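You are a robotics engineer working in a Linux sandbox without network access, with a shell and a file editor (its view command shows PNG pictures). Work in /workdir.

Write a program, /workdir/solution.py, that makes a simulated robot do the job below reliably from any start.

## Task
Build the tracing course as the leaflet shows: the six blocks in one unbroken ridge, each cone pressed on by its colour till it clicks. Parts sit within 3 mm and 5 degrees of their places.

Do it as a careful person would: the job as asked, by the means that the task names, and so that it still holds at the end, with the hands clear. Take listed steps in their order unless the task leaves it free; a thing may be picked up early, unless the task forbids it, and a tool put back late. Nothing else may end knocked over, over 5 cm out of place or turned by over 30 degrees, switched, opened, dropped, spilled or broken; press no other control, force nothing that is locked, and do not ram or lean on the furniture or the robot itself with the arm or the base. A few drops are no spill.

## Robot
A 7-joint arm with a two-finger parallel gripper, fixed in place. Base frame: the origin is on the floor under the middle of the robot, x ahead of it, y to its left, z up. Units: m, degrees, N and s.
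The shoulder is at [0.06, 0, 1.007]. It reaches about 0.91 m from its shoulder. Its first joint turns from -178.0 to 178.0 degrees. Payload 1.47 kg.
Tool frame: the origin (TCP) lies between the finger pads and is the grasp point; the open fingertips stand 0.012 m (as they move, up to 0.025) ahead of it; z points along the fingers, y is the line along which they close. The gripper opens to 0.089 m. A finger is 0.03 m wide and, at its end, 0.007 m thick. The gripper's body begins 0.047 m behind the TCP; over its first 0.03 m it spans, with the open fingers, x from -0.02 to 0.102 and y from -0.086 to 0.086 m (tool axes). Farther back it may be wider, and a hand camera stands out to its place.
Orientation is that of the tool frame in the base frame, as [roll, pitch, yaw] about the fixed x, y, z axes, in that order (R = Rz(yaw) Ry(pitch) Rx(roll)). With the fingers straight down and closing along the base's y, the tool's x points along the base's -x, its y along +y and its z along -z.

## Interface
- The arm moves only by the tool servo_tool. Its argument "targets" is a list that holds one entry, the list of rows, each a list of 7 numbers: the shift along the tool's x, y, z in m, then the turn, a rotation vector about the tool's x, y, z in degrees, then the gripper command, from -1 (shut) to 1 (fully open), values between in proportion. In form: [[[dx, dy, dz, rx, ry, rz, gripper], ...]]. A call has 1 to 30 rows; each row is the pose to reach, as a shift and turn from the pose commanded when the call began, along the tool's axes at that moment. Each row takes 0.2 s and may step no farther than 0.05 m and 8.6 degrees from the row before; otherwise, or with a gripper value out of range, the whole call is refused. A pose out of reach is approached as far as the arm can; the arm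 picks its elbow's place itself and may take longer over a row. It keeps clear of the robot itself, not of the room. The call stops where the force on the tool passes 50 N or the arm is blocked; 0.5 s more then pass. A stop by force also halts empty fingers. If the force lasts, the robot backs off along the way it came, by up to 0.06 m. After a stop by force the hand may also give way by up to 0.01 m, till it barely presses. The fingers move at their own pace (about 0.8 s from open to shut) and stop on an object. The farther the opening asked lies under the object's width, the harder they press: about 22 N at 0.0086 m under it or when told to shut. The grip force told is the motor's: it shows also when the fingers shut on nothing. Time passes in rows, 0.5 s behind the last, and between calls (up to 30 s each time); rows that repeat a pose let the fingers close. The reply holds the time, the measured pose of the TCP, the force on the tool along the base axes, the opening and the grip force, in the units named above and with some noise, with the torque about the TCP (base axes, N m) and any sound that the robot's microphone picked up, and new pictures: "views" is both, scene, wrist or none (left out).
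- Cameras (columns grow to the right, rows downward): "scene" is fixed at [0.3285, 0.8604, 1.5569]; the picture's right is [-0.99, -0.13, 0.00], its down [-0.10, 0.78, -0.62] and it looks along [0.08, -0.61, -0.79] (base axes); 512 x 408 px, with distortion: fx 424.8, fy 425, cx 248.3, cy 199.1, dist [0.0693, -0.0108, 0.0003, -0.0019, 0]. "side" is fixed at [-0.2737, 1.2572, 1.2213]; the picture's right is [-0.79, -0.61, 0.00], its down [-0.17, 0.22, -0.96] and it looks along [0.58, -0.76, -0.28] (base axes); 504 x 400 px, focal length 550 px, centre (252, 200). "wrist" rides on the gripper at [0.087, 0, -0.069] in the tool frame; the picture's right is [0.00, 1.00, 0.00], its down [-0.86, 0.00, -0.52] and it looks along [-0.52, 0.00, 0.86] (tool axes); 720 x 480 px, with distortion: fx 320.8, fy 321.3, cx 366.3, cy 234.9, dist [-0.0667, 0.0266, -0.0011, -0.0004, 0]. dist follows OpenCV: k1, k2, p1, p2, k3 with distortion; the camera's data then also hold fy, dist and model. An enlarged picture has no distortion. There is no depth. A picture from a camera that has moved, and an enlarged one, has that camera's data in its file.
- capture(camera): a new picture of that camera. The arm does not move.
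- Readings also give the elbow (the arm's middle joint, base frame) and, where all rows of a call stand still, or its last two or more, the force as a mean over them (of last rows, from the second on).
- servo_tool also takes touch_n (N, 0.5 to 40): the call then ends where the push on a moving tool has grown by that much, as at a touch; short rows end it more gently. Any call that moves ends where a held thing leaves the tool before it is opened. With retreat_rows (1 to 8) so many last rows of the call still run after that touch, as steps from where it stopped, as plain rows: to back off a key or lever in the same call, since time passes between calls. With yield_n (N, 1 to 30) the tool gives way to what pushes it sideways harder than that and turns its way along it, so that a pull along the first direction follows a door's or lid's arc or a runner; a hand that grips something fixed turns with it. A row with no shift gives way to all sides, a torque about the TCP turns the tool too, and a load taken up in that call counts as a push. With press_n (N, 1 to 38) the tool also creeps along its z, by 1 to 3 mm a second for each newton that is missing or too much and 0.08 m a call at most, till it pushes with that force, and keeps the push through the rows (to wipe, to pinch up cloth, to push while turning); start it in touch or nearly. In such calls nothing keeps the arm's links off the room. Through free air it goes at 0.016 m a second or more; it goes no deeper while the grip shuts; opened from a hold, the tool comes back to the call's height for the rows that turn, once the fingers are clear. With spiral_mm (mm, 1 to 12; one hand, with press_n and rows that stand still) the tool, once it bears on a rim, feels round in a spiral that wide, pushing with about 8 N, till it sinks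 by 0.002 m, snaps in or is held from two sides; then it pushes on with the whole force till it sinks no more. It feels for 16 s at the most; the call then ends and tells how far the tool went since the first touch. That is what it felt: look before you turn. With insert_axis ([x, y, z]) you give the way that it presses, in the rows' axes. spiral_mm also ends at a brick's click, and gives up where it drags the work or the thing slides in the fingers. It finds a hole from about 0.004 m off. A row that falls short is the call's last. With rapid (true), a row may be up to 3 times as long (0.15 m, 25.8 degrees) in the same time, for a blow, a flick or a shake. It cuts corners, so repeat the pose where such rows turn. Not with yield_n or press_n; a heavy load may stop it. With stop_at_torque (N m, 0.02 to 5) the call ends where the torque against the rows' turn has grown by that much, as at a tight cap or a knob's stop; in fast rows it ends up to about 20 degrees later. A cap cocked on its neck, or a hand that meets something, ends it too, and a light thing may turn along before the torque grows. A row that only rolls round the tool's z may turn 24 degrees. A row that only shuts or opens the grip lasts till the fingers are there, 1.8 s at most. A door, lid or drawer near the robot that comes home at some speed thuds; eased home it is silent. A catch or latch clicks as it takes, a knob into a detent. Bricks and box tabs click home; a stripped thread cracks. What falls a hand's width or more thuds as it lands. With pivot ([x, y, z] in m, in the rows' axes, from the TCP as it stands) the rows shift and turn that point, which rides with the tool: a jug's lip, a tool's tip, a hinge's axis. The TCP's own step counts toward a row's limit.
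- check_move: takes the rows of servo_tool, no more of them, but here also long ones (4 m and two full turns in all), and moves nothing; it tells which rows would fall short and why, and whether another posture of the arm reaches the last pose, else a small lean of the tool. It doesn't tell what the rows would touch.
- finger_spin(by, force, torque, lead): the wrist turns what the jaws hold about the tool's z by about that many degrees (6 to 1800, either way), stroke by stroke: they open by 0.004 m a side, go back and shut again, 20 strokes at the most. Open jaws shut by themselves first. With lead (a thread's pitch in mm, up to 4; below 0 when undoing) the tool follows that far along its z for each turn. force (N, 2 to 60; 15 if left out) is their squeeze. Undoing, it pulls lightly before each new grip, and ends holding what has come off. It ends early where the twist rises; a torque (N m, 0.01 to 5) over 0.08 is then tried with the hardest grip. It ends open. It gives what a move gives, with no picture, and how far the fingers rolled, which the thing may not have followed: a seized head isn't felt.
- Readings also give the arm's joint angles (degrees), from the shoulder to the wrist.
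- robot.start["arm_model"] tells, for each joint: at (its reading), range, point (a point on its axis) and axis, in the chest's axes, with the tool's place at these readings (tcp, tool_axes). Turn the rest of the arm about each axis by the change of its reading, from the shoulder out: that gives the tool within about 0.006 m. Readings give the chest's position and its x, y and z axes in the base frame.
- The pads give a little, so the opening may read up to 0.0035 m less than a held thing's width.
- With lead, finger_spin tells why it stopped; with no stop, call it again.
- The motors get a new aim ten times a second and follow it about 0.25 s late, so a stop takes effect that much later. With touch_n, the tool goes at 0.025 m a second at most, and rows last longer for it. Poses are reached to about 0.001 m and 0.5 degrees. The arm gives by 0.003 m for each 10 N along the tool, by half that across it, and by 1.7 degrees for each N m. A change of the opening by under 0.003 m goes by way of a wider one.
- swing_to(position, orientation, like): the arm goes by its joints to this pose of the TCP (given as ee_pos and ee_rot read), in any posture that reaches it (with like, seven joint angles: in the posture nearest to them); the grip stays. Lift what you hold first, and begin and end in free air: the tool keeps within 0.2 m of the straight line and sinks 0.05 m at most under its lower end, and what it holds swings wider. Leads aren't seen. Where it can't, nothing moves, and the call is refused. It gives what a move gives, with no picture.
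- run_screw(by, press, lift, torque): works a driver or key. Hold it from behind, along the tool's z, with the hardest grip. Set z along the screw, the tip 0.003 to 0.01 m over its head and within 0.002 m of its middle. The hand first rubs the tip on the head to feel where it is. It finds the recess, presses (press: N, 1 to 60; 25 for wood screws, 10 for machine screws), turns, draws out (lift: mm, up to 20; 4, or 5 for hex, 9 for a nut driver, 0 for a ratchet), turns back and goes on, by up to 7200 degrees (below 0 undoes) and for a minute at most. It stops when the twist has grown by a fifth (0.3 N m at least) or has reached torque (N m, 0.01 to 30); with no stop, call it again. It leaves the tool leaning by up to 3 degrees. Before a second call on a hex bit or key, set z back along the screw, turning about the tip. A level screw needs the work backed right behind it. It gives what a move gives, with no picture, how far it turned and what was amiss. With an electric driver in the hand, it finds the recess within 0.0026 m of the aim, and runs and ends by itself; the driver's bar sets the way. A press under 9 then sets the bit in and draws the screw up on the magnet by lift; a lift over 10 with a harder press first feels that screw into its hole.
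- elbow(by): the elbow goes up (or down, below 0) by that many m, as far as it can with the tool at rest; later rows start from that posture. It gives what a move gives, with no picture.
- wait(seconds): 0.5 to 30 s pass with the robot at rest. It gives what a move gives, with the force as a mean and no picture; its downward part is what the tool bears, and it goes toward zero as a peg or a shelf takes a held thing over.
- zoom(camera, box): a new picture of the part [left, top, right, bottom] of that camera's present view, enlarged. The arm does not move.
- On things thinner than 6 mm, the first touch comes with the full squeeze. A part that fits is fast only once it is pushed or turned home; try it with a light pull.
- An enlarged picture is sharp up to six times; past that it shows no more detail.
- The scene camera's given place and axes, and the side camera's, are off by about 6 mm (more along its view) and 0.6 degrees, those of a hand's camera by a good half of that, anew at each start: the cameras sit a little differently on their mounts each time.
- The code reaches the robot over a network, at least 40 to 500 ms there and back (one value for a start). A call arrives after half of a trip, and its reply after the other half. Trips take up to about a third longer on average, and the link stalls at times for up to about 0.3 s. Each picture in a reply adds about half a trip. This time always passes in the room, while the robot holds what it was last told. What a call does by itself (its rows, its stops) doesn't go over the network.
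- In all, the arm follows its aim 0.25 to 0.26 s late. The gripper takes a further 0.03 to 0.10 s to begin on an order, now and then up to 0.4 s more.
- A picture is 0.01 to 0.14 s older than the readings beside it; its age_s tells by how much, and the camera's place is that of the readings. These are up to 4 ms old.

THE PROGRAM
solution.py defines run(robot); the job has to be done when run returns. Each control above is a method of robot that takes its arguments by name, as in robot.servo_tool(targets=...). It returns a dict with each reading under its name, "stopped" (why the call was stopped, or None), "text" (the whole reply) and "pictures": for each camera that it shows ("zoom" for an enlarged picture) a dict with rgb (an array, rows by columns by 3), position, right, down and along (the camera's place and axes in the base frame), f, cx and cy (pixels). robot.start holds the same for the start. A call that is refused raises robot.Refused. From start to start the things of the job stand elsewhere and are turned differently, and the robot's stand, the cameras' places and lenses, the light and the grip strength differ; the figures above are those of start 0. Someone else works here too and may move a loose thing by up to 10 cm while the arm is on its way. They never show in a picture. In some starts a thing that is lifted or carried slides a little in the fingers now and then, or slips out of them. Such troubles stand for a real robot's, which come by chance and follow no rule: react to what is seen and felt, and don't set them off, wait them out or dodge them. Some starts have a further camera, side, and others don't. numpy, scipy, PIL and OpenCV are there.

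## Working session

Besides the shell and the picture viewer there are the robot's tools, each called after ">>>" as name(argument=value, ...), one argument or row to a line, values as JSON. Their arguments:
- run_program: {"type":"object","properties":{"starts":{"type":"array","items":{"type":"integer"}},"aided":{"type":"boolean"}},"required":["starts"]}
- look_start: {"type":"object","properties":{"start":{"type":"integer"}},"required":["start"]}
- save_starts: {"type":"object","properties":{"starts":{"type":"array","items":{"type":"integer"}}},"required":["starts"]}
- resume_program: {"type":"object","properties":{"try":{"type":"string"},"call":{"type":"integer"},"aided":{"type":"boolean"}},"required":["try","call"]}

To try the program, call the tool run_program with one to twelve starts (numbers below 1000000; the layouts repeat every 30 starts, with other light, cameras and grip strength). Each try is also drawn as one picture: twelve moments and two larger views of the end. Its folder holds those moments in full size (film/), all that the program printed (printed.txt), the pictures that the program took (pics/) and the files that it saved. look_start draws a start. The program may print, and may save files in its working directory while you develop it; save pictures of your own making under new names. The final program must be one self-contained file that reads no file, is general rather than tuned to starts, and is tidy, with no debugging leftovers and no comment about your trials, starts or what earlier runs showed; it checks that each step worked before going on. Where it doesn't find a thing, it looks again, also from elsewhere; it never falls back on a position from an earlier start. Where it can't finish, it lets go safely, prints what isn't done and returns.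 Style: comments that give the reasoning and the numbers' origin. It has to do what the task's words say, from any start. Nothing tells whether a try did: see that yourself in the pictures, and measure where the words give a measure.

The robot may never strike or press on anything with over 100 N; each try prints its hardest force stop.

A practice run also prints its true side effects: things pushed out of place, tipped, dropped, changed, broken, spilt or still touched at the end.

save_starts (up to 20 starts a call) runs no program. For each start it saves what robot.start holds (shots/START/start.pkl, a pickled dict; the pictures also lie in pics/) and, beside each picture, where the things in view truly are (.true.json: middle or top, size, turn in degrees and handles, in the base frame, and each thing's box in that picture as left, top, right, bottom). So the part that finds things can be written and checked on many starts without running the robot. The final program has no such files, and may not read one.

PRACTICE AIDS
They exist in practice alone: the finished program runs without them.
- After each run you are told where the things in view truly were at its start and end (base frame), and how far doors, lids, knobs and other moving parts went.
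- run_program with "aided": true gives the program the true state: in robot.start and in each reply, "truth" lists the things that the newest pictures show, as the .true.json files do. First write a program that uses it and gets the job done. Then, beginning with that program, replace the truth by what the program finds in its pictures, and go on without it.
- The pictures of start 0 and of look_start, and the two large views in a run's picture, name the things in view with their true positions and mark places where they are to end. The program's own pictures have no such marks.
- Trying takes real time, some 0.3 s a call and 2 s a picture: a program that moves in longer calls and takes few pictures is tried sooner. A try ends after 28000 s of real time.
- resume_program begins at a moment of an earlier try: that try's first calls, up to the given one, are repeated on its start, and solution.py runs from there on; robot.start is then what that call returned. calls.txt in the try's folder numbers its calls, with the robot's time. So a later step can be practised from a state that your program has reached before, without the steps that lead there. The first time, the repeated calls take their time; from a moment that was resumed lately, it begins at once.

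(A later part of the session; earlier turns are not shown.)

```bash
cd /workdir && ls && wc -l src/*.py && cat mk.sh && cat src/a_head.py src/b_shapes.py
```

```text
__pycache__
mk.sh
pics
runs
shots
solution.py
src
start0
w
   93 src/a_head.py
  294 src/b_shapes.py
  156 src/c1_views.py
  139 src/c2_fit.py
  171 src/c3_find.py
  176 src/d_arm.py
  347 src/e_plan.py
   83 src/f_world.py
  181 src/g_look.py
  212 src/h_job.py
 1852 total
#!/bin/bash
cd /workdir; cat src/*.py > solution.py
[ "$1" = dev ] && cat w/dev_tail.py >> solution.py
python3 -m pyflakes solution.py 2>/dev/null; python3 -m py_compile solution.py; wc -l solution.py
"""Build the tracing course: six blocks in the leaflet's order, then the two cones.

The hand camera surveys the bench and known shapes are fitted to its pictures; the
same fit calibrates the camera's mount. Every part is then taken with a grasp that a
collision and reach search allows, stood upright first if need be, measured in the
fingers, and pressed onto its tenon or pin. Lengths are in m, angles in degrees.
"""
import itertools
from contextlib import suppress
from dataclasses import dataclass
from functools import cached_property, lru_cache

import cv2
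import numpy as np
from scipy import ndimage
from scipy.linalg import block_diag
from scipy.optimize import linear_sum_assignment
from scipy.spatial import ConvexHull, cKDTree
from scipy.spatial.transform import Rotation

MM = 0.001
X, Y, Z = np.eye(3)


class Trouble(Exception):
    """A step did not work; the caller looks again and tries anew."""


# ---------------------------------------------------------------- rigid motions

def frame(R=np.eye(3), p=(0, 0, 0)):
    """4x4 pose(s) from rotation(s) and position(s)."""
    R, p = np.asarray(R, float), np.asarray(p, float)
    T = np.zeros(np.broadcast_shapes(R.shape[:-2], p.shape[:-1]) + (4, 4))
    T[..., :3, :3], T[..., :3, 3], T[..., 3, 3] = R, p, 1
    return T


def rot(vector):
    """Rotation matrix (or matrices) of rotation vector(s) in degrees."""
    vector = np.asarray(vector, float)
    R = Rotation.from_rotvec(vector.reshape(-1, 3), degrees=True).as_matrix()
    return R.reshape(vector.shape[:-1] + (3, 3))


def rotvec(R):
    """Rotation vector(s) in degrees of rotation matrix (or matrices)."""
    vector = Rotation.from_matrix(R.reshape(-1, 3, 3)).as_rotvec(degrees=True)
    return vector.reshape(R.shape[:-2] + (3,))


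def inv(T):
    return np.linalg.inv(T)


def apply(T, points):
    """Points (n, 3) moved by pose(s) T."""
    return points @ np.swapaxes(T[..., :3, :3], -1, -2) + T[..., None, :3, 3]


def shifted(T, shift):
    return frame(T[..., :3, :3], T[..., :3, 3] + shift)


def nudged(T, step):
    """T shifted by step[:3] and turned about its own origin by step[3:] (radians)."""
    return frame(rot(np.degrees(step[..., 3:])) @ T[..., :3, :3], T[..., :3, 3] + step[..., :3])


def norm(v):
    return np.linalg.norm(v, axis=-1)


def unit(v):
    return v / np.maximum(norm(v), 1e-12)[..., None]


def angle(a, b):
    return np.degrees(np.arccos(np.clip(np.sum(unit(a) * unit(b), -1), -1, 1)))


def swing(a, b):
    """The smallest rotation that takes direction a to direction b."""
    return rot(unit(np.cross(a, b)) * np.asarray(angle(a, b))[..., None])


def flat(x, y, z, yaw):
    return frame(rot(np.multiply.outer(yaw, Z)), np.stack(np.broadcast_arrays(x, y, z), -1))


def grid(*axes):
    return np.stack(np.meshgrid(*axes, indexing='ij'), -1).reshape(-1, len(axes))


# ---------------------------------------------------------------- shapes

# Mixes of white-balanced R, G, B that are high on a thing and low on what is
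# beside it, so that its outline is the steepest fall of that mix.
ORANGE, GREEN, RED = (1, 0, -1.6), (-1.3, 2, -0.9), (1, -1.3, 0)
BLUE, PAPER, BRIGHT = (-1, 0, 1), (-0.3, 0, 1), (0.33, 0.34, 0.33)
RIDGE = (1, 0, 0)               # the orange beside the black line
ANY = (0, 0, 0)                 # any change of colour counts


class Shape:
    """A rigid thing as the cameras and the hand meet it.

    edges: rows of point, tangent, outward direction, a normal that must face the
    camera, a normal that must face away, and the colour mix of that edge.
    pieces: convex parts, as corner lists and as planes, for hiding and for heights.
    stripes: like edges, for the black line on a block.
    line: points and normals along the middle of that line.
    """
    is_cone = False

    def __init__(self, mix=ANY, pitch=2.5 * MM):
        self.mix, self.pitch = mix, pitch
        self.edges = self.stripes = np.zeros((0, 6, 3))
        self.line = np.zeros((0, 2, 3))
        self.pieces, self.planes = [], []

    def edge(self, a, b, out, facing, away, mix=None):
        count = max(1, round(norm(b - a) / self.pitch))
        rows = np.empty((count, 6, 3))
        rows[:, 0] = a + np.outer((np.arange(count) + 0.5) / count, b - a)
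        rows[:, 1:] = unit(b - a), out, facing, away, self.mix if mix is None else mix
        self.edges = np.concatenate([self.edges, rows])

    def outline(self, rings):
        """Silhouette edges of the solid whose cross-sections are these polygons."""
        rings = np.asarray(rings, float)
        levels, k = rings.shape[:2]
        points = rings.reshape(-1, 3)
        faces = [list(range(k))[::-1], list(range(k * (levels - 1), k * levels))]
        for i, j in itertools.product(range(levels - 1), range(k)):
            faces.append([i * k + j, i * k + (j + 1) % k,
                          (i + 1) * k + (j + 1) % k, (i + 1) * k + j])
        areas = [np.cross(points[f], np.roll(points[f], -1, 0)).sum(0) for f in faces]
        sense = np.sign(sum(a @ points[f[0]] for a, f in zip(areas, faces)))
        normal = {pair: sense * unit(a) for a, f in zip(areas, faces)
                  for pair in zip(f, f[1:] + f[:1])}
        for (i, j), n in normal.items():
            m = normal[j, i]
            if sense * np.cross(n, m) @ (points[j] - points[i]) > 0:      # convex edge
                self.edge(points[i], points[j], n + m, n, m)

    def marking(self, corners, mix):
        """Edges of a flat polygon that faces up and stands out in this mix."""
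        for a, b in zip(corners, np.roll(corners, -1, 0)):
            self.edge(a, b, (a + b) / 2 - corners.mean(0), Z, -Z, mix)

    def piece(self, corners):
        corners = np.asarray(corners, float).reshape(-1, 3)
        self.pieces.append(corners)
        self.planes.append(np.unique(ConvexHull(corners).equations.round(6), axis=0))

    @cached_property
    def corners(self):
        points = np.concatenate(self.pieces)
        return points[ConvexHull(points).vertices]


def rectangle(length, width, z=0.0, x=0.0, y=0.0):
    signs = np.array([[-1, -1, 0], [1, -1, 0], [1, 1, 0], [-1, 1, 0]])
    return signs * [length / 2, width / 2, 0] + [x, y, z]


def circle(radius, z=0.0, x=0.0, count=20):
    a = np.arange(count) * 2 * np.pi / count
    return np.c_[x + radius * np.cos(a), radius * np.sin(a), np.full(count, z)]


# All sizes below were measured on enlarged pictures of the kit. A part's frame has
# its origin in the middle of its underside and its x along the row, green to red.
BLOCK_LENGTH, BLOCK_WIDTH, LINE_WIDTH = 34 * MM, 22 * MM, 3 * MM
CONE_RADIUS, CONE_SHOULDER, CONE_HEIGHT = 9.4 * MM, 30 * MM, 44 * MM
TENON_X, PIN_X = (np.arange(6) - 2.5) * 35 * MM, 123 * MM
TENON_HEIGHT = 9 * MM           # the pins' too
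BASE_LENGTH, BASE_WIDTH, BASE_THICK, BASE_FEET = 276 * MM, 64 * MM, 10 * MM, 2 * MM
BOARD_LENGTH, BOARD_WIDTH, BOARD_THICK = 330 * MM, 310 * MM, 12 * MM
LEAFLET_WIDTH, LEAFLET_HEIGHT = 420 * MM, 260 * MM
LEAFLET_LEAN, LEAFLET_DEPTH = 139 * MM, 190 * MM


@dataclass
class Hold:
    """Where two pads can meet a part."""
    axis: np.ndarray        # along which they close
    width: float
    cells: np.ndarray       # what the two opposite faces share, in 2 mm cells midway between
    ample: int              # so many cells under the pads hold it well
    least: int              # and so many just do
    cost: float = 0.0


class Part(Shape):
    """A block or cone, with its seat in the base's frame."""

    def __init__(self, name, colour, mix, seat_x):
        super().__init__(mix)
        self.name, self.colour = name, colour
        self.seat = frame(p=seat_x * X)
        self.is_cone = colour != 'orange'
        self.pinches = []           # holds that will do for moving it aside only


def stable_sides(part):
    """The normals of those sides of its hull that the part's centre lies over."""
    sides = []
    hull = ConvexHull(part.corners)
    for plane, (a, b, c) in zip(hull.equations, part.corners[hull.simplices]):
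        shares = np.linalg.solve(np.c_[b - a, c - a, plane[:3]], part.centre - a)[:2]
        stable = shares.min() > -0.03 and shares.sum() < 1.03
        if stable and all(angle(plane[:3], other) > 15 for other in sides):
            sides.append(plane[:3])
    return sides


def rests(part, sides):
    """Poses that lay the part on each of these sides, its centre over the origin."""
    turns = [rot(180 * X) if side @ Z > 0.999 else swing(side, -Z) for side in sides]
    return np.array([frame(R, -(R @ part.centre) * [1, 1, 0] - Z * (part.corners @ R[2]).min())
                     for R in turns])


def make_block(name, seat_x, u, heights):
    """A block whose ridge has these heights (mm) at the shares u of its length."""
    part = Part(name + ' block', 'orange', ORANGE, seat_x)
    ridge = np.c_[(np.array(u) - 0.5) * BLOCK_LENGTH, np.zeros(len(u)), np.array(heights) * MM]
    side = Y * BLOCK_WIDTH / 2
    part.profile = np.concatenate([ridge, ridge[[-1, 0]] * [1, 1, 0]])
    part.line = []
    for a, b in zip(ridge, ridge[1:]):
        n = unit(np.cross(b - a, Y))
        for y in (Y * LINE_WIDTH / 2, -Y * LINE_WIDTH / 2):
            part.edge(a + y, b + y, -y, n, -n, RIDGE)
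        count = max(1, round(norm(b - a) / (3 * MM)))
        part.line += [(a + (b - a) * (i + 0.5) / count, n) for i in range(count)]
    part.line, part.stripes, part.edges = np.array(part.line), part.edges, part.edges[:0]
    part.outline([part.profile - side, part.profile + side])
    slopes = np.diff(ridge[:, 2]) / np.diff(ridge[:, 0])
    cuts = [0, *(np.flatnonzero(np.diff(slopes) > 1e-6) + 1), len(u) - 1]      # at dents
    for i, j in zip(cuts, cuts[1:]):
        face = np.concatenate([ridge[i:j + 1], ridge[[i, j]] * [1, 1, 0]])
        part.piece([face - side, face + side])
    inner = grid(np.arange(-16, 17, 2) * MM, [0], np.arange(1, 60, 2) * MM)
    inner = inner[inner[:, 2] < np.interp(inner[:, 0], ridge[:, 0], ridge[:, 2])]
    part.centre = inner.mean(0)
    ends = grid([0], np.arange(-10, 11, 2) * MM, np.arange(1, min(heights[0], heights[-1]), 2) * MM)
    part.holds = [Hold(Y, BLOCK_WIDTH, inner, 90, 19), Hold(X, BLOCK_LENGTH, ends, 90, 19)]
    part.spins = np.eye(4)[None]
    part.rests = rests(part, stable_sides(part))
    return part


def make_cone(colour, mix, seat_x):
    part = Part(colour + ' cone', colour, mix, seat_x)
    rings = [circle(CONE_RADIUS), circle(CONE_RADIUS, CONE_SHOULDER), circle(0.8 * MM, CONE_HEIGHT)]
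    part.outline(rings)
    part.piece(rings)
    part.centre = Z * 18 * MM
    part.holds = [Hold(Y, 2 * CONE_RADIUS, grid([0], [0], np.arange(1, 30, 2) * MM), 11, 5)]
    # Tip to foot, for a cone that lies along a wall. Friction holds it even askew.
    for skew in (0, 10, 20):
        axis = rot(skew * X) @ Z
        ends = np.array([Z * CONE_HEIGHT, Y * CONE_RADIUS * (skew > 0)])
        midway = ends - np.outer((ends - ends.mean(0)) @ axis, axis)
        cells = (midway[:, None] + circle(3 * MM, count=8) @ rot(skew * X).T).reshape(-1, 3)
        part.pinches.append(Hold(axis, (ends[0] - ends[1]) @ axis, cells, 16, 16, cost=1 + skew / 25))
    part.spins = flat(0, 0, 0, np.arange(0, 360, 30.0))     # turns that change nothing
    part.rests = rests(part, [-Z, X])
    return part


def make_parts():
    """The parts in the leaflet's order. Neighbours' ends are of equal height."""
    u = np.linspace(0, 1, 13)
    bulge, ripple = np.sin(np.pi * u), np.sin(2 * np.pi * u)
    ridges = [('ramp', [0, 1], [18, 34]),
              ('arch', u, 34 - 8 * u + 14.5 * bulge),
              ('step', [0, 0.42, 0.58, 1], [26, 26, 50, 50]),
              ('hollow', u, 50 - 8 * u - 15.5 * bulge),
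              ('peak', [0, 0.34, 1], [42, 58, 30]),
              ('wave', u, 30 - 8 * u + 5.5 * ripple)]
    blocks = [make_block(name, x, shares, heights)
              for x, (name, shares, heights) in zip(TENON_X, ridges)]
    return blocks + [make_cone('green', GREEN, -PIN_X), make_cone('red', RED, PIN_X)]


def make_base():
    """Origin in the middle of the plate's top; the colour patches lie toward -y."""
    base = Shape(pitch=3 * MM)
    top = rectangle(BASE_LENGTH, BASE_WIDTH)
    base.piece([top, top - Z * BASE_THICK])
    rim = rectangle(BASE_LENGTH - 0.6 * MM, BASE_WIDTH - 0.6 * MM)      # its edges are rounded
    for a, b in zip(rim, np.roll(rim, -1, 0)):
        out = unit(np.cross(b - a, Z))
        base.edge(a, b, out, Z, out)
        # A near edge counts only where the side below it shows broadly enough not
        # to blur with it.
        base.edge(a, b, out, Z, 0.5 * Z - out)
    for x in TENON_X:
        shoulder = rectangle(18 * MM, 10 * MM, 7.3 * MM, x)
        base.piece([shoulder, shoulder * [1, 1, 0], rectangle(15 * MM, 7 * MM, TENON_HEIGHT, x)])
        base.marking(shoulder, BRIGHT)
    base.pitch = 1.5 * MM           # the patches are the crispest edges: weigh them more
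    for x, mix in ((-PIN_X, GREEN), (PIN_X, RED)):
        base.piece([circle(4 * MM, z, x, 8) for z in (0, TENON_HEIGHT)])
        base.marking(rectangle(22 * MM, 14 * MM, 0, x, -22 * MM), mix)
    return base


def make_patches():
    patches = Shape()
    for x in (-PIN_X, PIN_X):
        patches.piece([rectangle(24 * MM, 16 * MM, z, x, -22 * MM) for z in (0, MM)])
    return patches


def make_board():
    board = Shape(BLUE, 8 * MM)
    top = rectangle(BOARD_LENGTH, BOARD_WIDTH)
    board.piece([top, top - Z * BOARD_THICK])
    board.marking(rectangle(BOARD_LENGTH - 4 * MM, BOARD_WIDTH - 4 * MM), BLUE)    # inside a rim
    return board


def make_leaflet():
    """Origin in the middle of the sheet's lower edge; it leans back toward +y."""
    leaflet = Shape(PAPER, 8 * MM)
    left, right = np.outer([-1, 1], X * LEAFLET_WIDTH / 2) + Z * 5 * MM
    up = np.array([0, LEAFLET_LEAN, LEAFLET_HEIGHT])
    front = unit(np.cross(X, up))
    leaflet.edge(left, right, -up, front, -front)
    for corner in (left, right):    # higher up, the sides show against the white wall
        leaflet.edge(corner, corner + 0.4 * up, corner, front, -front)
    sheet = np.array([left, right, right + up, left + up])
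    leaflet.piece([*sheet, *(sheet[:2] + Y * LEAFLET_DEPTH)])       # with its prop
    return leaflet


# The hand in the tool frame, measured on side views of it.
FULL_GAP, PAD_WIDTH, PAD_LENGTH = 89 * MM, 30 * MM, 41 * MM


def finger_tip(gap):
    """How far the tips stand ahead of the TCP: they ride on links 55 mm long."""
    return np.sqrt(54.7 ** 2 - (gap / MM / 2 - 9.5) ** 2) * MM - 29.7 * MM


def hand_boxes(shut, wide):
    """Boxes (n, low/high, xyz) round the hand as its gap goes from shut to wide.

    The first FINGER_BOXES are the pads and their backings.
    """
    a, b = shut / 2 / MM, wide / 2 / MM
    back, tip = finger_tip(wide) / MM, finger_tip(shut) / MM
    finger = [[(-15, a, back - 41), (15, b + 7, tip)],
              [(-8.5, a + 6, back - 45), (8.5, b + 13, tip - 9)],
              [(-15, a + 1, -55), (15, b + 18, tip - 42)],          # knuckle
              [(-9, a + 10, back - 68), (9, b + 32, tip - 52)],     # outer link
              [(-7, a + 25, -95), (7, b + 51, tip - 66)]]
    boxes = []
    for (x0, y0, z0), (x1, y1, z1) in finger:
        boxes += [[(x0, y0, z0), (x1, y1, z1)], [(x0, -y1, z0), (x1, -y0, z1)]]
    boxes += [[(-28, -52, -90), (28, 52, -47)],                     # body
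              [(-39, -54, -200), (39, 54, -90)],
              [(-56, -18, -124), (-30, 18, -82)],                   # box on its back
              [(30, -8, -134), (90, 8, -92)],                       # camera stalk
              [(74, -18, -106), (112, 18, -68)]]                    # camera
    return np.array(boxes) * MM


FINGER_BOXES = 4


def box_corners(boxes):
    return np.array([grid(*box.T) for box in boxes])


def make_hand(gap):
    """The fingers and the body's front, as far as they hide things from the camera."""
    hand = Shape()
    for corners in box_corners(hand_boxes(gap, gap)[:-4]):
        hand.piece(corners)
    return hand
```

```bash
cd /workdir && cat src/d_arm.py src/e_plan.py
```

```text
# ---------------------------------------------------------------- the arm

ROW_SHIFT, ROW_TURN, CALL_ROWS = 0.04, 8.0, 30      # a little under the rows' limits


class Arm:
    """Kinematics from the robot's own model, and moves in base coordinates."""

    def __init__(self, robot):
        self.robot = robot
        model = robot.start['arm_model']
        chest = frame(np.transpose(robot.start['chest axes']), robot.start['chest position'])
        self.rest = np.array(model['at'])
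        self.points = apply(chest, np.array(model['point']))
        self.axes = unit(np.array(model['axis']) @ chest[:3, :3].T)
        self.tcp = chest @ frame(np.transpose(model['tool_axes']), model['tcp'])
        self.low, self.high = np.transpose(model['range']) + [[4], [-4]]
        self.low[3] = 33            # the elbow is straight at 23: keep 2.5 mm of reach in hand
        self.shoulder = self.points[0]
        # The wrist is where the tool's axis passes nearest to the sixth joint.
        self.wrist_back = (self.tcp[:3, 3] - self.points[5]) @ self.tcp[:3, 2]
        wrist = self.tcp[:3, 3] - self.wrist_back * self.tcp[:3, 2]
        self.wrist_reach = norm(np.diff([self.shoulder, self.points[3], self.points[5], wrist], axis=0)).sum()
        self.grip = 1.0
        self.failures = []          # tool poses not to be planned for again
        self.read(robot.start)

    def read(self, reply):
        R = Rotation.from_euler('xyz', reply['ee_rot'], degrees=True).as_matrix()
        self.pose = frame(R, reply['ee_pos'])
        self.joints = np.array(reply['joint angles'], float)
        self.gap = reply['finger_gap']
        self.force = np.array(reply.get('mean force', reply['contact_force']))
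        self.stopped, self.heard = reply['stopped'], reply.get('heard', '')

    def chain(self, joints):
        """For postures (n, 7): each joint's place and axis, and the tool's pose."""
        turns = rot(self.axes * (joints - self.rest)[..., None])
        links = frame(turns, self.points - np.einsum('njab,jb->nja', turns, self.points))
        for i in range(1, 7):
            links[:, i] = links[:, i - 1] @ links[:, i]
        R = links[..., :3, :3]
        return (np.einsum('njab,jb->nja', R, self.points) + links[..., :3, 3],
                np.einsum('njab,jb->nja', R, self.axes), links[:, 6] @ self.tcp)

    def solve(self, poses, joints=None, steps=30):
        """Postures that reach the poses (n, 4, 4), and whether they do.

        From given postures the joints move as little as they can, as the robot's own
        do. Otherwise it takes the usual posture: the arm in the upright plane through
        the wrist, and the last joint wherever it falls.
        """
        free = joints is None
        if free:
            out = poses[:, :3, 3] - 0.2 * poses[:, :3, 2] - self.shoulder
            joints = np.tile([0.0, 20, 0, 100, 0, 55, 0], (len(poses), 1))
            joints[:, 0] = np.degrees(np.arctan2(out[:, 1], out[:, 0]))
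            tool = self.chain(joints)[2][:, :3, :3]
            rest = np.swapaxes(swing(tool[..., 2], poses[:, :3, 2]) @ tool, 1, 2) @ poses[:, :3, :3]
            joints[:, 6] = np.degrees(np.arctan2(rest[:, 1, 0], rest[:, 0, 0]))
        weight = np.array([1, 1, 1, 0.3, 0.3, 0.3])             # 1 rad counts as 0.3 m
        for step in range(steps + 1):
            points, axes, tool = self.chain(joints)
            turn = rotvec(poses[:, :3, :3] @ np.swapaxes(tool[:, :3, :3], 1, 2))
            error = np.c_[poses[:, :3, 3] - tool[:, :3, 3], np.radians(turn)] * weight
            if step == steps:
                return joints, norm(error) < 1.5 * MM
            J = np.concatenate([np.cross(axes, tool[:, None, :3, 3] - points), axes], 2) * weight
            # The spare freedom keeps the elbow up and the forearm unrolled; a joint
            # at its end leaves the work to the others.
            wish = np.radians(joints) * [0, 0, -0.2, 0, -0.05, 0, 0] * (free and step < steps - 4)
            push = np.einsum('njk,nk->nj', J, error)
            J[((joints <= self.low) & (push < 0)) | ((joints >= self.high) & (push > 0))] = 0
            rest = error - np.einsum('njk,nj->nk', J, wish)
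            gram = np.swapaxes(J, 1, 2) @ J + 2e-4 * np.eye(6)
            change = np.degrees(wish + (J @ np.linalg.solve(gram, rest[..., None]))[..., 0])
            joints = joints + change / np.maximum(1, abs(change).max(1, keepdims=True) / 20)
            if free and step < steps // 2:
                joints[:, 6] = (joints[:, 6] + 180) % 360 - 180
            joints = np.clip(joints, self.low, self.high)

    def strain(self, joints):
        """0 for postures 12 degrees or more from all joint limits, up to 1 at a limit."""
        spare = np.minimum(joints - self.low, self.high - joints).min(-1)
        return np.clip(1 - spare / 12, 0, 1)

    def follow(self, path, joints):
        """Postures along a path of near poses, or None if the arm cannot follow it."""
        postures = []
        for pose in path:
            found, reached = self.solve(pose[None], joints[None], steps=6)
            if not reached[0] or abs(found[0] - joints).max() > 40:
                return None
            joints = found[0]
            postures.append(joints)
        return np.array(postures)

    def rows(self, path):
        steps = inv(self.pose) @ np.asarray(path)
        turns = rotvec(steps[:, :3, :3])
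        for before, turn in zip(turns, turns[1:]):      # carry on past half a turn
            if norm(turn - before) > 180:
                turn -= 360 * unit(turn)
        return np.c_[steps[:, :3, 3], turns, np.full(len(steps), self.grip)]

    def can_follow(self, path):
        """The robot's own verdict on reach and on clashes with itself."""
        picks = np.unique(np.linspace(0, len(path) - 1, 24).round().astype(int))
        reply = self.robot.check_move(targets=[self.rows(path)[picks].tolist()])
        return 'would fall short' not in reply

    def failed_at(self, tools):
        """Which tool poses are much like one that has failed before."""
        alike = np.zeros(len(tools), bool)
        for failure in self.failures:
            miss = departure(tools, failure)
            alike |= (norm(miss[:, :3]) < 15 * MM) & (norm(miss[:, 3:]) < np.radians(8))
        return alike

    def call(self, rows, **options):
        """A stop is expected only of a call that feels its way, as the options ask."""
        self.read(self.robot.servo_tool(targets=[np.asarray(rows).tolist()], **options))
        if self.stopped and not options:
            raise Trouble(self.stopped)

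    def run(self, path, **options):
        """Go through near poses and settle; ends early, with .stopped set, at a touch.

        Rows count from the commanded pose, which in free air is the measured one.
        """
        path = [*path, path[-1]]
        while path:
            rows = self.rows(path[:CALL_ROWS])
            # Far from the call's first pose, rotation vectors overstate a row's turn.
            late = (norm(rows[1:, 3:6]) > 170) | (norm(np.diff(rows[:, 3:6], axis=0)) > 8.5)
            count = 1 + np.argmax([*late, True])
            self.call(rows[:count], **options)
            path = [] if self.stopped else path[count:]

    def move(self, pose, shift=ROW_SHIFT, **options):
        self.run(line(self.pose, pose, shift), **options)

    def rise(self, height, load):
        """Go straight up till the hand and its load are over this height."""
        pose = raised(self.pose, height, load)
        if pose[2, 3] > self.pose[2, 3] + 3 * MM:
            self.move(pose, 20 * MM)

    def stay(self, rows, **options):
        """Rows that stand still: unlike a move, they add no error to the pose."""
        self.call([[0, 0, 0, 0, 0, 0, self.grip]] * rows, **options)

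    def set_gap(self, gap):
        grip = float(np.clip(2 * gap / FULL_GAP - 1, -1, 1))
        if grip != self.grip:
            self.grip = grip
            self.stay(2)

    def swing_to(self, pose):
        """Go by the joints, to the usual posture for this pose."""
        angles = Rotation.from_matrix(pose[:3, :3]).as_euler('xyz', degrees=True)
        try:
            self.read(self.robot.swing_to(position=pose[:3, 3].tolist(), orientation=angles.tolist(),
                                          like=self.solve(pose[None])[0][0].tolist()))
        except self.robot.Refused as refusal:
            raise Trouble(f'the arm cannot swing there ({refusal})') from None


def line(a, b, shift=ROW_SHIFT):
    """Poses from a (left out) to b, a row apart."""
    turn, way = rotvec(b[:3, :3] @ a[:3, :3].T), b[:3, 3] - a[:3, 3]
    count = int(max(norm(way) / shift, norm(turn) / ROW_TURN)) + 1
    shares = np.arange(1, count + 1)[:, None] / count
    return frame(rot(shares * turn) @ a[:3, :3], a[:3, 3] + shares * way)


# ---------------------------------------------------------------- room for the hand

OPENING = 10 * MM       # the fingers open this much wider than the part
TRAVEL = 100 * MM       # height over the bench for crossing it: the built peak stands 82 mm
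OVER_ALL = 290 * MM     # and for passing over the leaflet, 265 mm tall
TIGHT, EASY, WIDE = 2, 6, 14        # margins, mm
NO_LOAD = np.zeros((0, 3))          # a load is the corners of a held part in the tool frame


class Terrain:
    """The height of everything on the bench in 1 mm cells, widened by each margin.

    What is over it is free, and stays free on any way straight up.
    """
    HALF = 1000

    def __init__(self, things, bench, shoulder):
        heights = np.full((2 * self.HALF,) * 2, bench, np.float32)
        for shape, pose in things:
            for corners, planes in zip(shape.pieces, shape.planes):
                cells = self.cells(apply(pose, corners))
                (i0, j0), (i1, j1) = cells.min(0), cells.max(0) + 1
                normals = planes[:, :3] @ pose[:3, :3].T + 1e-7 * Z
                xy = (grid(range(i0, i1), range(j0, j1)) - self.HALF) * MM - pose[:2, 3]
                z = pose[2, 3] - (xy @ normals[:, :2].T + planes[:, 3]) / normals[:, 2]
                top, bottom = z[:, normals[:, 2] > 0].min(1), z[:, normals[:, 2] < 0].max(1)
                patch = heights[i0:i1, j0:j1]
                np.maximum(patch, np.where(top >= bottom, top, 0).reshape(patch.shape), out=patch)
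        # The robot's own column, 75 mm in radius.
        cv2.circle(heights, self.cells(shoulder)[::-1].tolist(), 75, shoulder[2], -1)
        self.maps = {m: cv2.dilate(heights, cv2.getStructuringElement(cv2.MORPH_ELLIPSE, (2 * m + 1,) * 2))
                     for m in (TIGHT, EASY, WIDE)}

    def lower(self, drop):
        for heights in self.maps.values():
            heights -= drop

    def cells(self, points):
        return np.clip(np.rint(points[..., :2] / MM).astype(int) + self.HALF, 0, 2 * self.HALF - 1)

    def room(self, points, margin):
        """How high the lowest of the points (..., n, 3) is over the widened heights."""
        cells = self.cells(points)
        return (points[..., 2] - self.maps[margin][cells[..., 0], cells[..., 1]]).min(-1)


class Level:
    """Stands in for the terrain where a part would lie on open ground."""

    @staticmethod
    def room(points, margin):
        return points[..., 2].min(-1)


def box_net(boxes, pitch, edges_only):
    """Points on the boxes' faces, or on their edges alone."""
    nets = []
    for low, high in boxes:
        net = grid(*[np.linspace(a, b, int(np.ceil((b - a) / pitch)) + 1) for a, b in zip(low, high)])
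        nets.append(net[np.sum((net == low) | (net == high), 1) > edges_only])
    return np.concatenate(nets)


@lru_cache
def hand_points(width, fine):
    """Points on the fingers and on the rest of the hand, from open to shut on this width."""
    boxes = hand_boxes(width, width + OPENING)
    if fine:
        return box_net(boxes[:FINGER_BOXES], 3.5 * MM, False), box_net(boxes[FINGER_BOXES:], 9 * MM, False)
    return box_net(boxes[:2], 15 * MM, True), box_corners(boxes[2:]).reshape(-1, 3)


def hand_cost(terrain, tools, width, fine):
    """0 for tool poses with ample room, more for tight ones, inf where the hand would touch."""
    fingers, body = (apply(tools, points) for points in hand_points(width, fine))
    fits = (terrain.room(fingers, TIGHT) > 2.5 * MM) & (terrain.room(body, EASY) > 6 * MM)
    cost = (np.clip(1 - terrain.room(fingers, EASY) / (6 * MM), 0, 1)
            + np.clip(1 - terrain.room(body, WIDE) / (15 * MM), 0, 1))
    return np.where(fits, cost, np.inf)


def arm_clear(arm, terrain, joints):
    """Whether the wrist and forearm, as balls 65 mm in radius, keep off the terrain."""
    points, _, tool = arm.chain(joints)
    middles = [tool[:, :3, 3] - back * tool[:, :3, 2] for back in (0.21, 0.25)]
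    middles += [points[:, 5] + share * (points[:, 3] - points[:, 5]) for share in (0, 0.15, 0.3)]
    ball = 65 * MM * unit(grid([-1, 0, 1], [-1, 0, 1], [-1, 0]))
    return terrain.room((np.stack(middles, 1)[:, :, None] + ball).reshape(len(joints), -1, 3), WIDE) > 0


def raised(tools, height, load=NO_LOAD):
    """The tool poses moved up till the hand and its load are over this height.

    They move in the plane of the pads, so that a leaning part stays between them.
    """
    closing = tools[..., :3, 1]
    up = Z - closing * np.clip(closing[..., 2:], -0.5, 0.5)
    points = np.concatenate([*hand_points(BLOCK_LENGTH, False), load])
    lack = np.maximum(0, height - apply(tools, points)[..., 2].min(-1))
    return shifted(tools, up * (lack / up[..., 2])[..., None])


def crossing(arm, terrain, goal, floor, load):
    """The way to the goal as evenly turning joints would take it, lifted over all things."""
    target = arm.solve(goal[None])[0][0]
    poses = arm.chain(np.linspace(arm.joints, target, int(abs(target - arm.joints).max()) + 3))[2]
    points = apply(poses[1:-1], np.concatenate([*hand_points(BLOCK_LENGTH, True), load]))
    lack = np.maximum(floor - points[..., 2].min(-1), 20 * MM - terrain.room(points, WIDE))
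    lack = ndimage.maximum_filter1d(lack.clip(0), 5)
    poses = [*shifted(poses[1:-1], np.outer(lack, Z)), goal]
    path = [arm.pose]
    for pose, after in zip(poses, poses[1:] + [None]):      # keep as few as rows can span
        if after is None or len(line(path[-1], after)) > 1:
            path += list(line(path[-1], pose))
    return np.array(path[1:])


def travel(arm, world, goal, load=NO_LOAD):
    """Bring the hand to over the goal, in a posture that can go down to it."""
    terrain, floor = world.terrain(), world.floor()
    hover = raised(goal, floor, load)
    descent = line(hover, goal, 20 * MM)

    def try_way(end, then=(), drift=np.inf):
        way = crossing(arm, terrain, end, floor, load)
        postures = arm.follow([*way, *then], arm.joints)
        if postures is None or not arm_clear(arm, terrain, postures).all():
            return False
        elbows = arm.chain(np.array([postures[len(way) - 1], arm.solve(end[None])[0][0]]))[0][:, 3]
        if norm(elbows[0] - elbows[1]) > drift or not arm.can_follow([*way, *then]):
            return False
        arm.run(way)
        return True

    arm.rise(floor, load)
    if try_way(hover, descent, drift=0.18):
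        return
    # Rows let the elbow wander. A swing high over the bench, where nothing is in its
    # way, puts it back on top.
    out = unit((goal[:3, 3] - arm.shoulder) * [1, 1, 0])
    home = frame(np.c_[out, np.cross(out, Z), -Z], [*(arm.shoulder + 0.4 * out)[:2], world.bench + 0.4])
    if not try_way(home):
        arm.rise(world.bench + OVER_ALL + 50 * MM, load)        # a swing may sink by 50 mm
    arm.swing_to(home)
    if not try_way(hover, descent):
        arm.failures.append(goal)
        raise Trouble('the arm finds no way there')


# ---------------------------------------------------------------- choosing grasps

REGRASP = 2.5           # the cost of setting a part down and taking it anew


class Grasps:
    """All ways to hold a part: the tool's pose in its frame, the width, and a cost."""

    def __init__(self, part, with_pinches):
        poses, widths, costs = [], [], []
        holds = part.holds + part.pinches * with_pinches
        for hold, side, tilt in itertools.product(holds, (1, -1), range(0, 360, 10)):
            if part.is_cone and side < 0 and not hold.axis[2]:      # its spins cover that
                continue
            z = rot(tilt * hold.axis) @ (X if hold.axis[2] else -Z)
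            R = np.c_[np.cross(side * hold.axis, z), side * hold.axis, z]
            x, y, depth = (hold.cells @ R).T
            # The middle of the pads' ends, across and along the fingers. The part
            # stays 6 mm short of the palm.
            tip = finger_tip(hold.width)
            deepest = min((part.corners @ z).min() + tip + 41 * MM, depth.max() + 14 * MM)
            ends = grid((x.min() + x.max()) / 2 + np.arange(-18, 19, 2) * MM, y[:1],
                        np.arange(depth.min() + 5 * MM, deepest, 2 * MM))
            under = ((abs(x - ends[:, :1]) < PAD_WIDTH / 2 - MM) & (depth < ends[:, 2:] - MM)
                     & (depth > ends[:, 2:] - PAD_LENGTH))
            count = under.sum(1)
            middle = under @ hold.cells / np.maximum(count, 1)[:, None]
            lopsided = norm(middle - part.centre) + abs(middle @ R[:, 0] - ends[:, 0])
            cost = hold.cost + 2 * np.maximum(0, 1 - count / hold.ample) + lopsided / (30 * MM)
            good = count >= hold.least
            poses.append(frame(R, (ends[good] - Z * tip) @ R.T))
            widths.append(np.full(good.sum(), hold.width))
            costs.append(cost[good])
        self.poses, self.widths, self.costs = map(np.concatenate, (poses, widths, costs))


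class Station:
    """A place for a part, and what it costs to hold it there, by spin and grasp.

    The costs begin as cheap lower bounds; check() makes some of them exact. With no
    arm, reach is not asked for.
    """

    def __init__(self, part, grasps, pose, terrain, arm=None, floor=0.0, is_seat=False):
        self.grasps, self.terrain, self.arm = grasps, terrain, arm
        self.lift = Z * (floor - apply(pose, part.corners)[:, 2].min())
        self.poses = pose @ (part.spins if arm else part.spins[:1])
        along = np.einsum('kab,nb->kna', self.poses[:, :3, :3], grasps.poses[:, :3, 2])
        tilt = angle(along, -Z)
        self.cost = np.where(tilt < 72, (tilt / (25 if is_seat else 50)) ** 2, np.inf)
        self.checked = np.full(len(grasps.costs), arm is None)
        if arm:
            wrist = apply(self.poses, grasps.poses[:, :3, 3]) - arm.wrist_back * along
            self.cost[norm(wrist - arm.shoulder) > arm.wrist_reach] = np.inf
        if is_seat:
            # Best with the fingers closing across the row and the camera over its free end.
            axes = np.einsum('kb,nbc->knc', part.spins[:, 0, :3], grasps.poses[:, :3, :2])
            free_end = -1 if part.colour == 'green' else 1
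            self.cost += 0.6 * abs(axes[..., 1]) + 0.2 * (1 - free_end * axes[..., 0]) + 0.3 * (tilt > 8)
        self.base_cost = self.cost.copy()
        self.rate(np.arange(len(grasps.costs)), False)

    def rate(self, indices, fine):
        for width in np.unique(self.grasps.widths[indices]):
            some = indices[self.grasps.widths[indices] == width]
            spin, at = np.nonzero(np.isfinite(self.cost[:, some]))
            at = some[at]
            tools = self.poses[spin] @ self.grasps.poses[at]
            cost = self.base_cost[spin, at] + hand_cost(self.terrain, tools, width, fine)
            self.cost[spin, at] = np.maximum(self.cost[spin, at], cost)

    def check(self, indices):
        indices = indices[~self.checked[indices]]
        self.checked[indices] = True
        self.rate(indices, True)
        spin, at = np.nonzero(np.isfinite(self.cost[:, indices]))
        if len(at):
            tools = self.poses[spin] @ self.grasps.poses[indices[at]]
            joints, low = self.arm.solve(tools)
            lifted, high = self.arm.solve(shifted(tools, self.lift), joints, steps=8)
            good = (low & high & arm_clear(self.arm, self.terrain, joints)
                    & arm_clear(self.arm, self.terrain, lifted) & ~self.arm.failed_at(tools))
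            self.cost[spin, indices[at]] += np.where(good, self.arm.strain(joints), np.inf)

    def pose_for(self, grasp):
        """The part's pose here, spun as suits that grasp best."""
        return self.poses[self.cost[:, grasp].argmin()]


def best_grasp(stations, extra=0.0, slack=0.25):
    """The grasp that suits all the stations best, to within slack, and its cost."""
    while True:
        total = stations[0].grasps.costs + extra + sum(s.cost.min(0) for s in stations)
        exact = np.all([s.checked for s in stations], 0)
        best = np.where(exact, total, np.inf).argmin()
        cost = total[best] if exact[best] else np.inf
        hopeful = np.flatnonzero(~exact & (total < cost - slack))
        if not len(hopeful):
            return best, cost
        hopeful = hopeful[np.argsort(total[hopeful])]
        # The most hopeful, and a spread of the rest: near-equal grasps fail alike.
        batch = np.unique(np.r_[hopeful[:24], hopeful[::len(hopeful) // 24 + 1]])
        for station in stations:
            station.check(batch)
            batch = batch[np.isfinite(station.cost[:, batch].min(0))]


@dataclass
class Step:
    """Take a part from one pose to another with one grasp."""
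    part: Part
    start: np.ndarray
    end: np.ndarray
    grasp: np.ndarray
    width: float
    is_seat: bool


class Planner:
    """Finds the next move of a part: to its seat, or to a spot where it lies better."""

    def __init__(self, world, arm, part, without=(), daring=False):
        self.world, self.arm, self.part = world, arm, part
        self.grasps = grasps_of(part, daring)
        self.terrain = world.terrain([part, *without])
        if daring:                  # the last resort: pinches, and 2 mm less clearance
            self.terrain.lower(2 * MM)
        self.here = self.station(world.poses[part])

    def station(self, pose, is_seat=False):
        return Station(self.part, self.grasps, pose, self.terrain, self.arm, self.world.floor(), is_seat)

    def step(self, there, grasp, is_seat=False):
        return Step(self.part, self.here.pose_for(grasp), there.pose_for(grasp),
                    self.grasps.poses[grasp], self.grasps.widths[grasp], is_seat)

    def parks(self, rest):
        for spot in self.world.free_spots(self.part):
            yield [self.station(flat(*spot, yaw) @ rest) for yaw in
                   ([0] if self.part.is_cone and rest[2, 2] > 0.9 else range(0, 360, 45))]

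    def toward_seat(self):
        """The first step of the cheapest way to the seat, or None."""
        seat = self.station(self.world.seat_of(self.part), True)
        grasp, best = best_grasp([self.here, seat])
        step = self.step(seat, grasp, True) if best < np.inf else None
        if best < REGRASP + 1:
            return step
        # On open ground, what remains to do from each way to lie, and with each grasp.
        ideals = [Station(self.part, self.grasps, rest, Level) for rest in self.part.rests]
        costs = np.array([ideal.cost[0] for ideal in ideals])
        to_go = np.array([best_grasp([seat, ideal])[1] for ideal in ideals])
        for _ in range(3):
            onward = (costs + to_go[:, None]).min(0) + REGRASP
            to_go = np.minimum(to_go, (costs + self.grasps.costs + onward).min(1))
        bounds = REGRASP + to_go + [best_grasp([self.here, ideal])[1] for ideal in ideals]
        for i in np.argsort(bounds):
            for parks in self.parks(self.part.rests[i]) if bounds[i] < best - 1.5 else ():
                for park in parks:
                    grasp, cost = best_grasp([self.here, park])
                    if cost + REGRASP + to_go[i] < best:
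                        cost += REGRASP + min(best_grasp([park, seat])[1], best_grasp([park], onward)[1])
                        if cost < best:
                            best, step = cost, self.step(park, grasp)
                if best < bounds[i] + 1.5:
                    break
        return step

    def aside(self):
        """A step that sets the part down on a free spot the way it lies, or None."""
        rests = self.part.rests
        for parks in self.parks(rests[np.argmax(rests[:, 2, :3] @ self.here.poses[0, 2, :3])]):
            for park in parks:
                grasp, cost = best_grasp([self.here, park])
                if cost < np.inf:
                    return self.step(park, grasp)
        return None


grasps_of = lru_cache(Grasps)


def next_step(world, arm, part):
    """The next move for this part, or for a loose one that is in its way."""
    step = Planner(world, arm, part).toward_seat()
    places = np.array([world.poses[part], world.seat_of(part)])[:, :3, 3]
    distance = {other: norm(places - world.poses[other][:3, 3]).min()
                for other in world.loose() if other is not part and other in world.poses}
    near = sorted((other for other in distance if distance[other] < 0.12), key=distance.get)
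    for movers in [[other] for other in near] + [near]:
        if not step and movers and Planner(world, arm, part, movers).toward_seat():
            step = Planner(world, arm, movers[0]).aside()
    step = step or Planner(world, arm, part, daring=True).aside()
    if not step:
        raise Trouble(f'no way found to take the {part.name} to its place')
    return step
```

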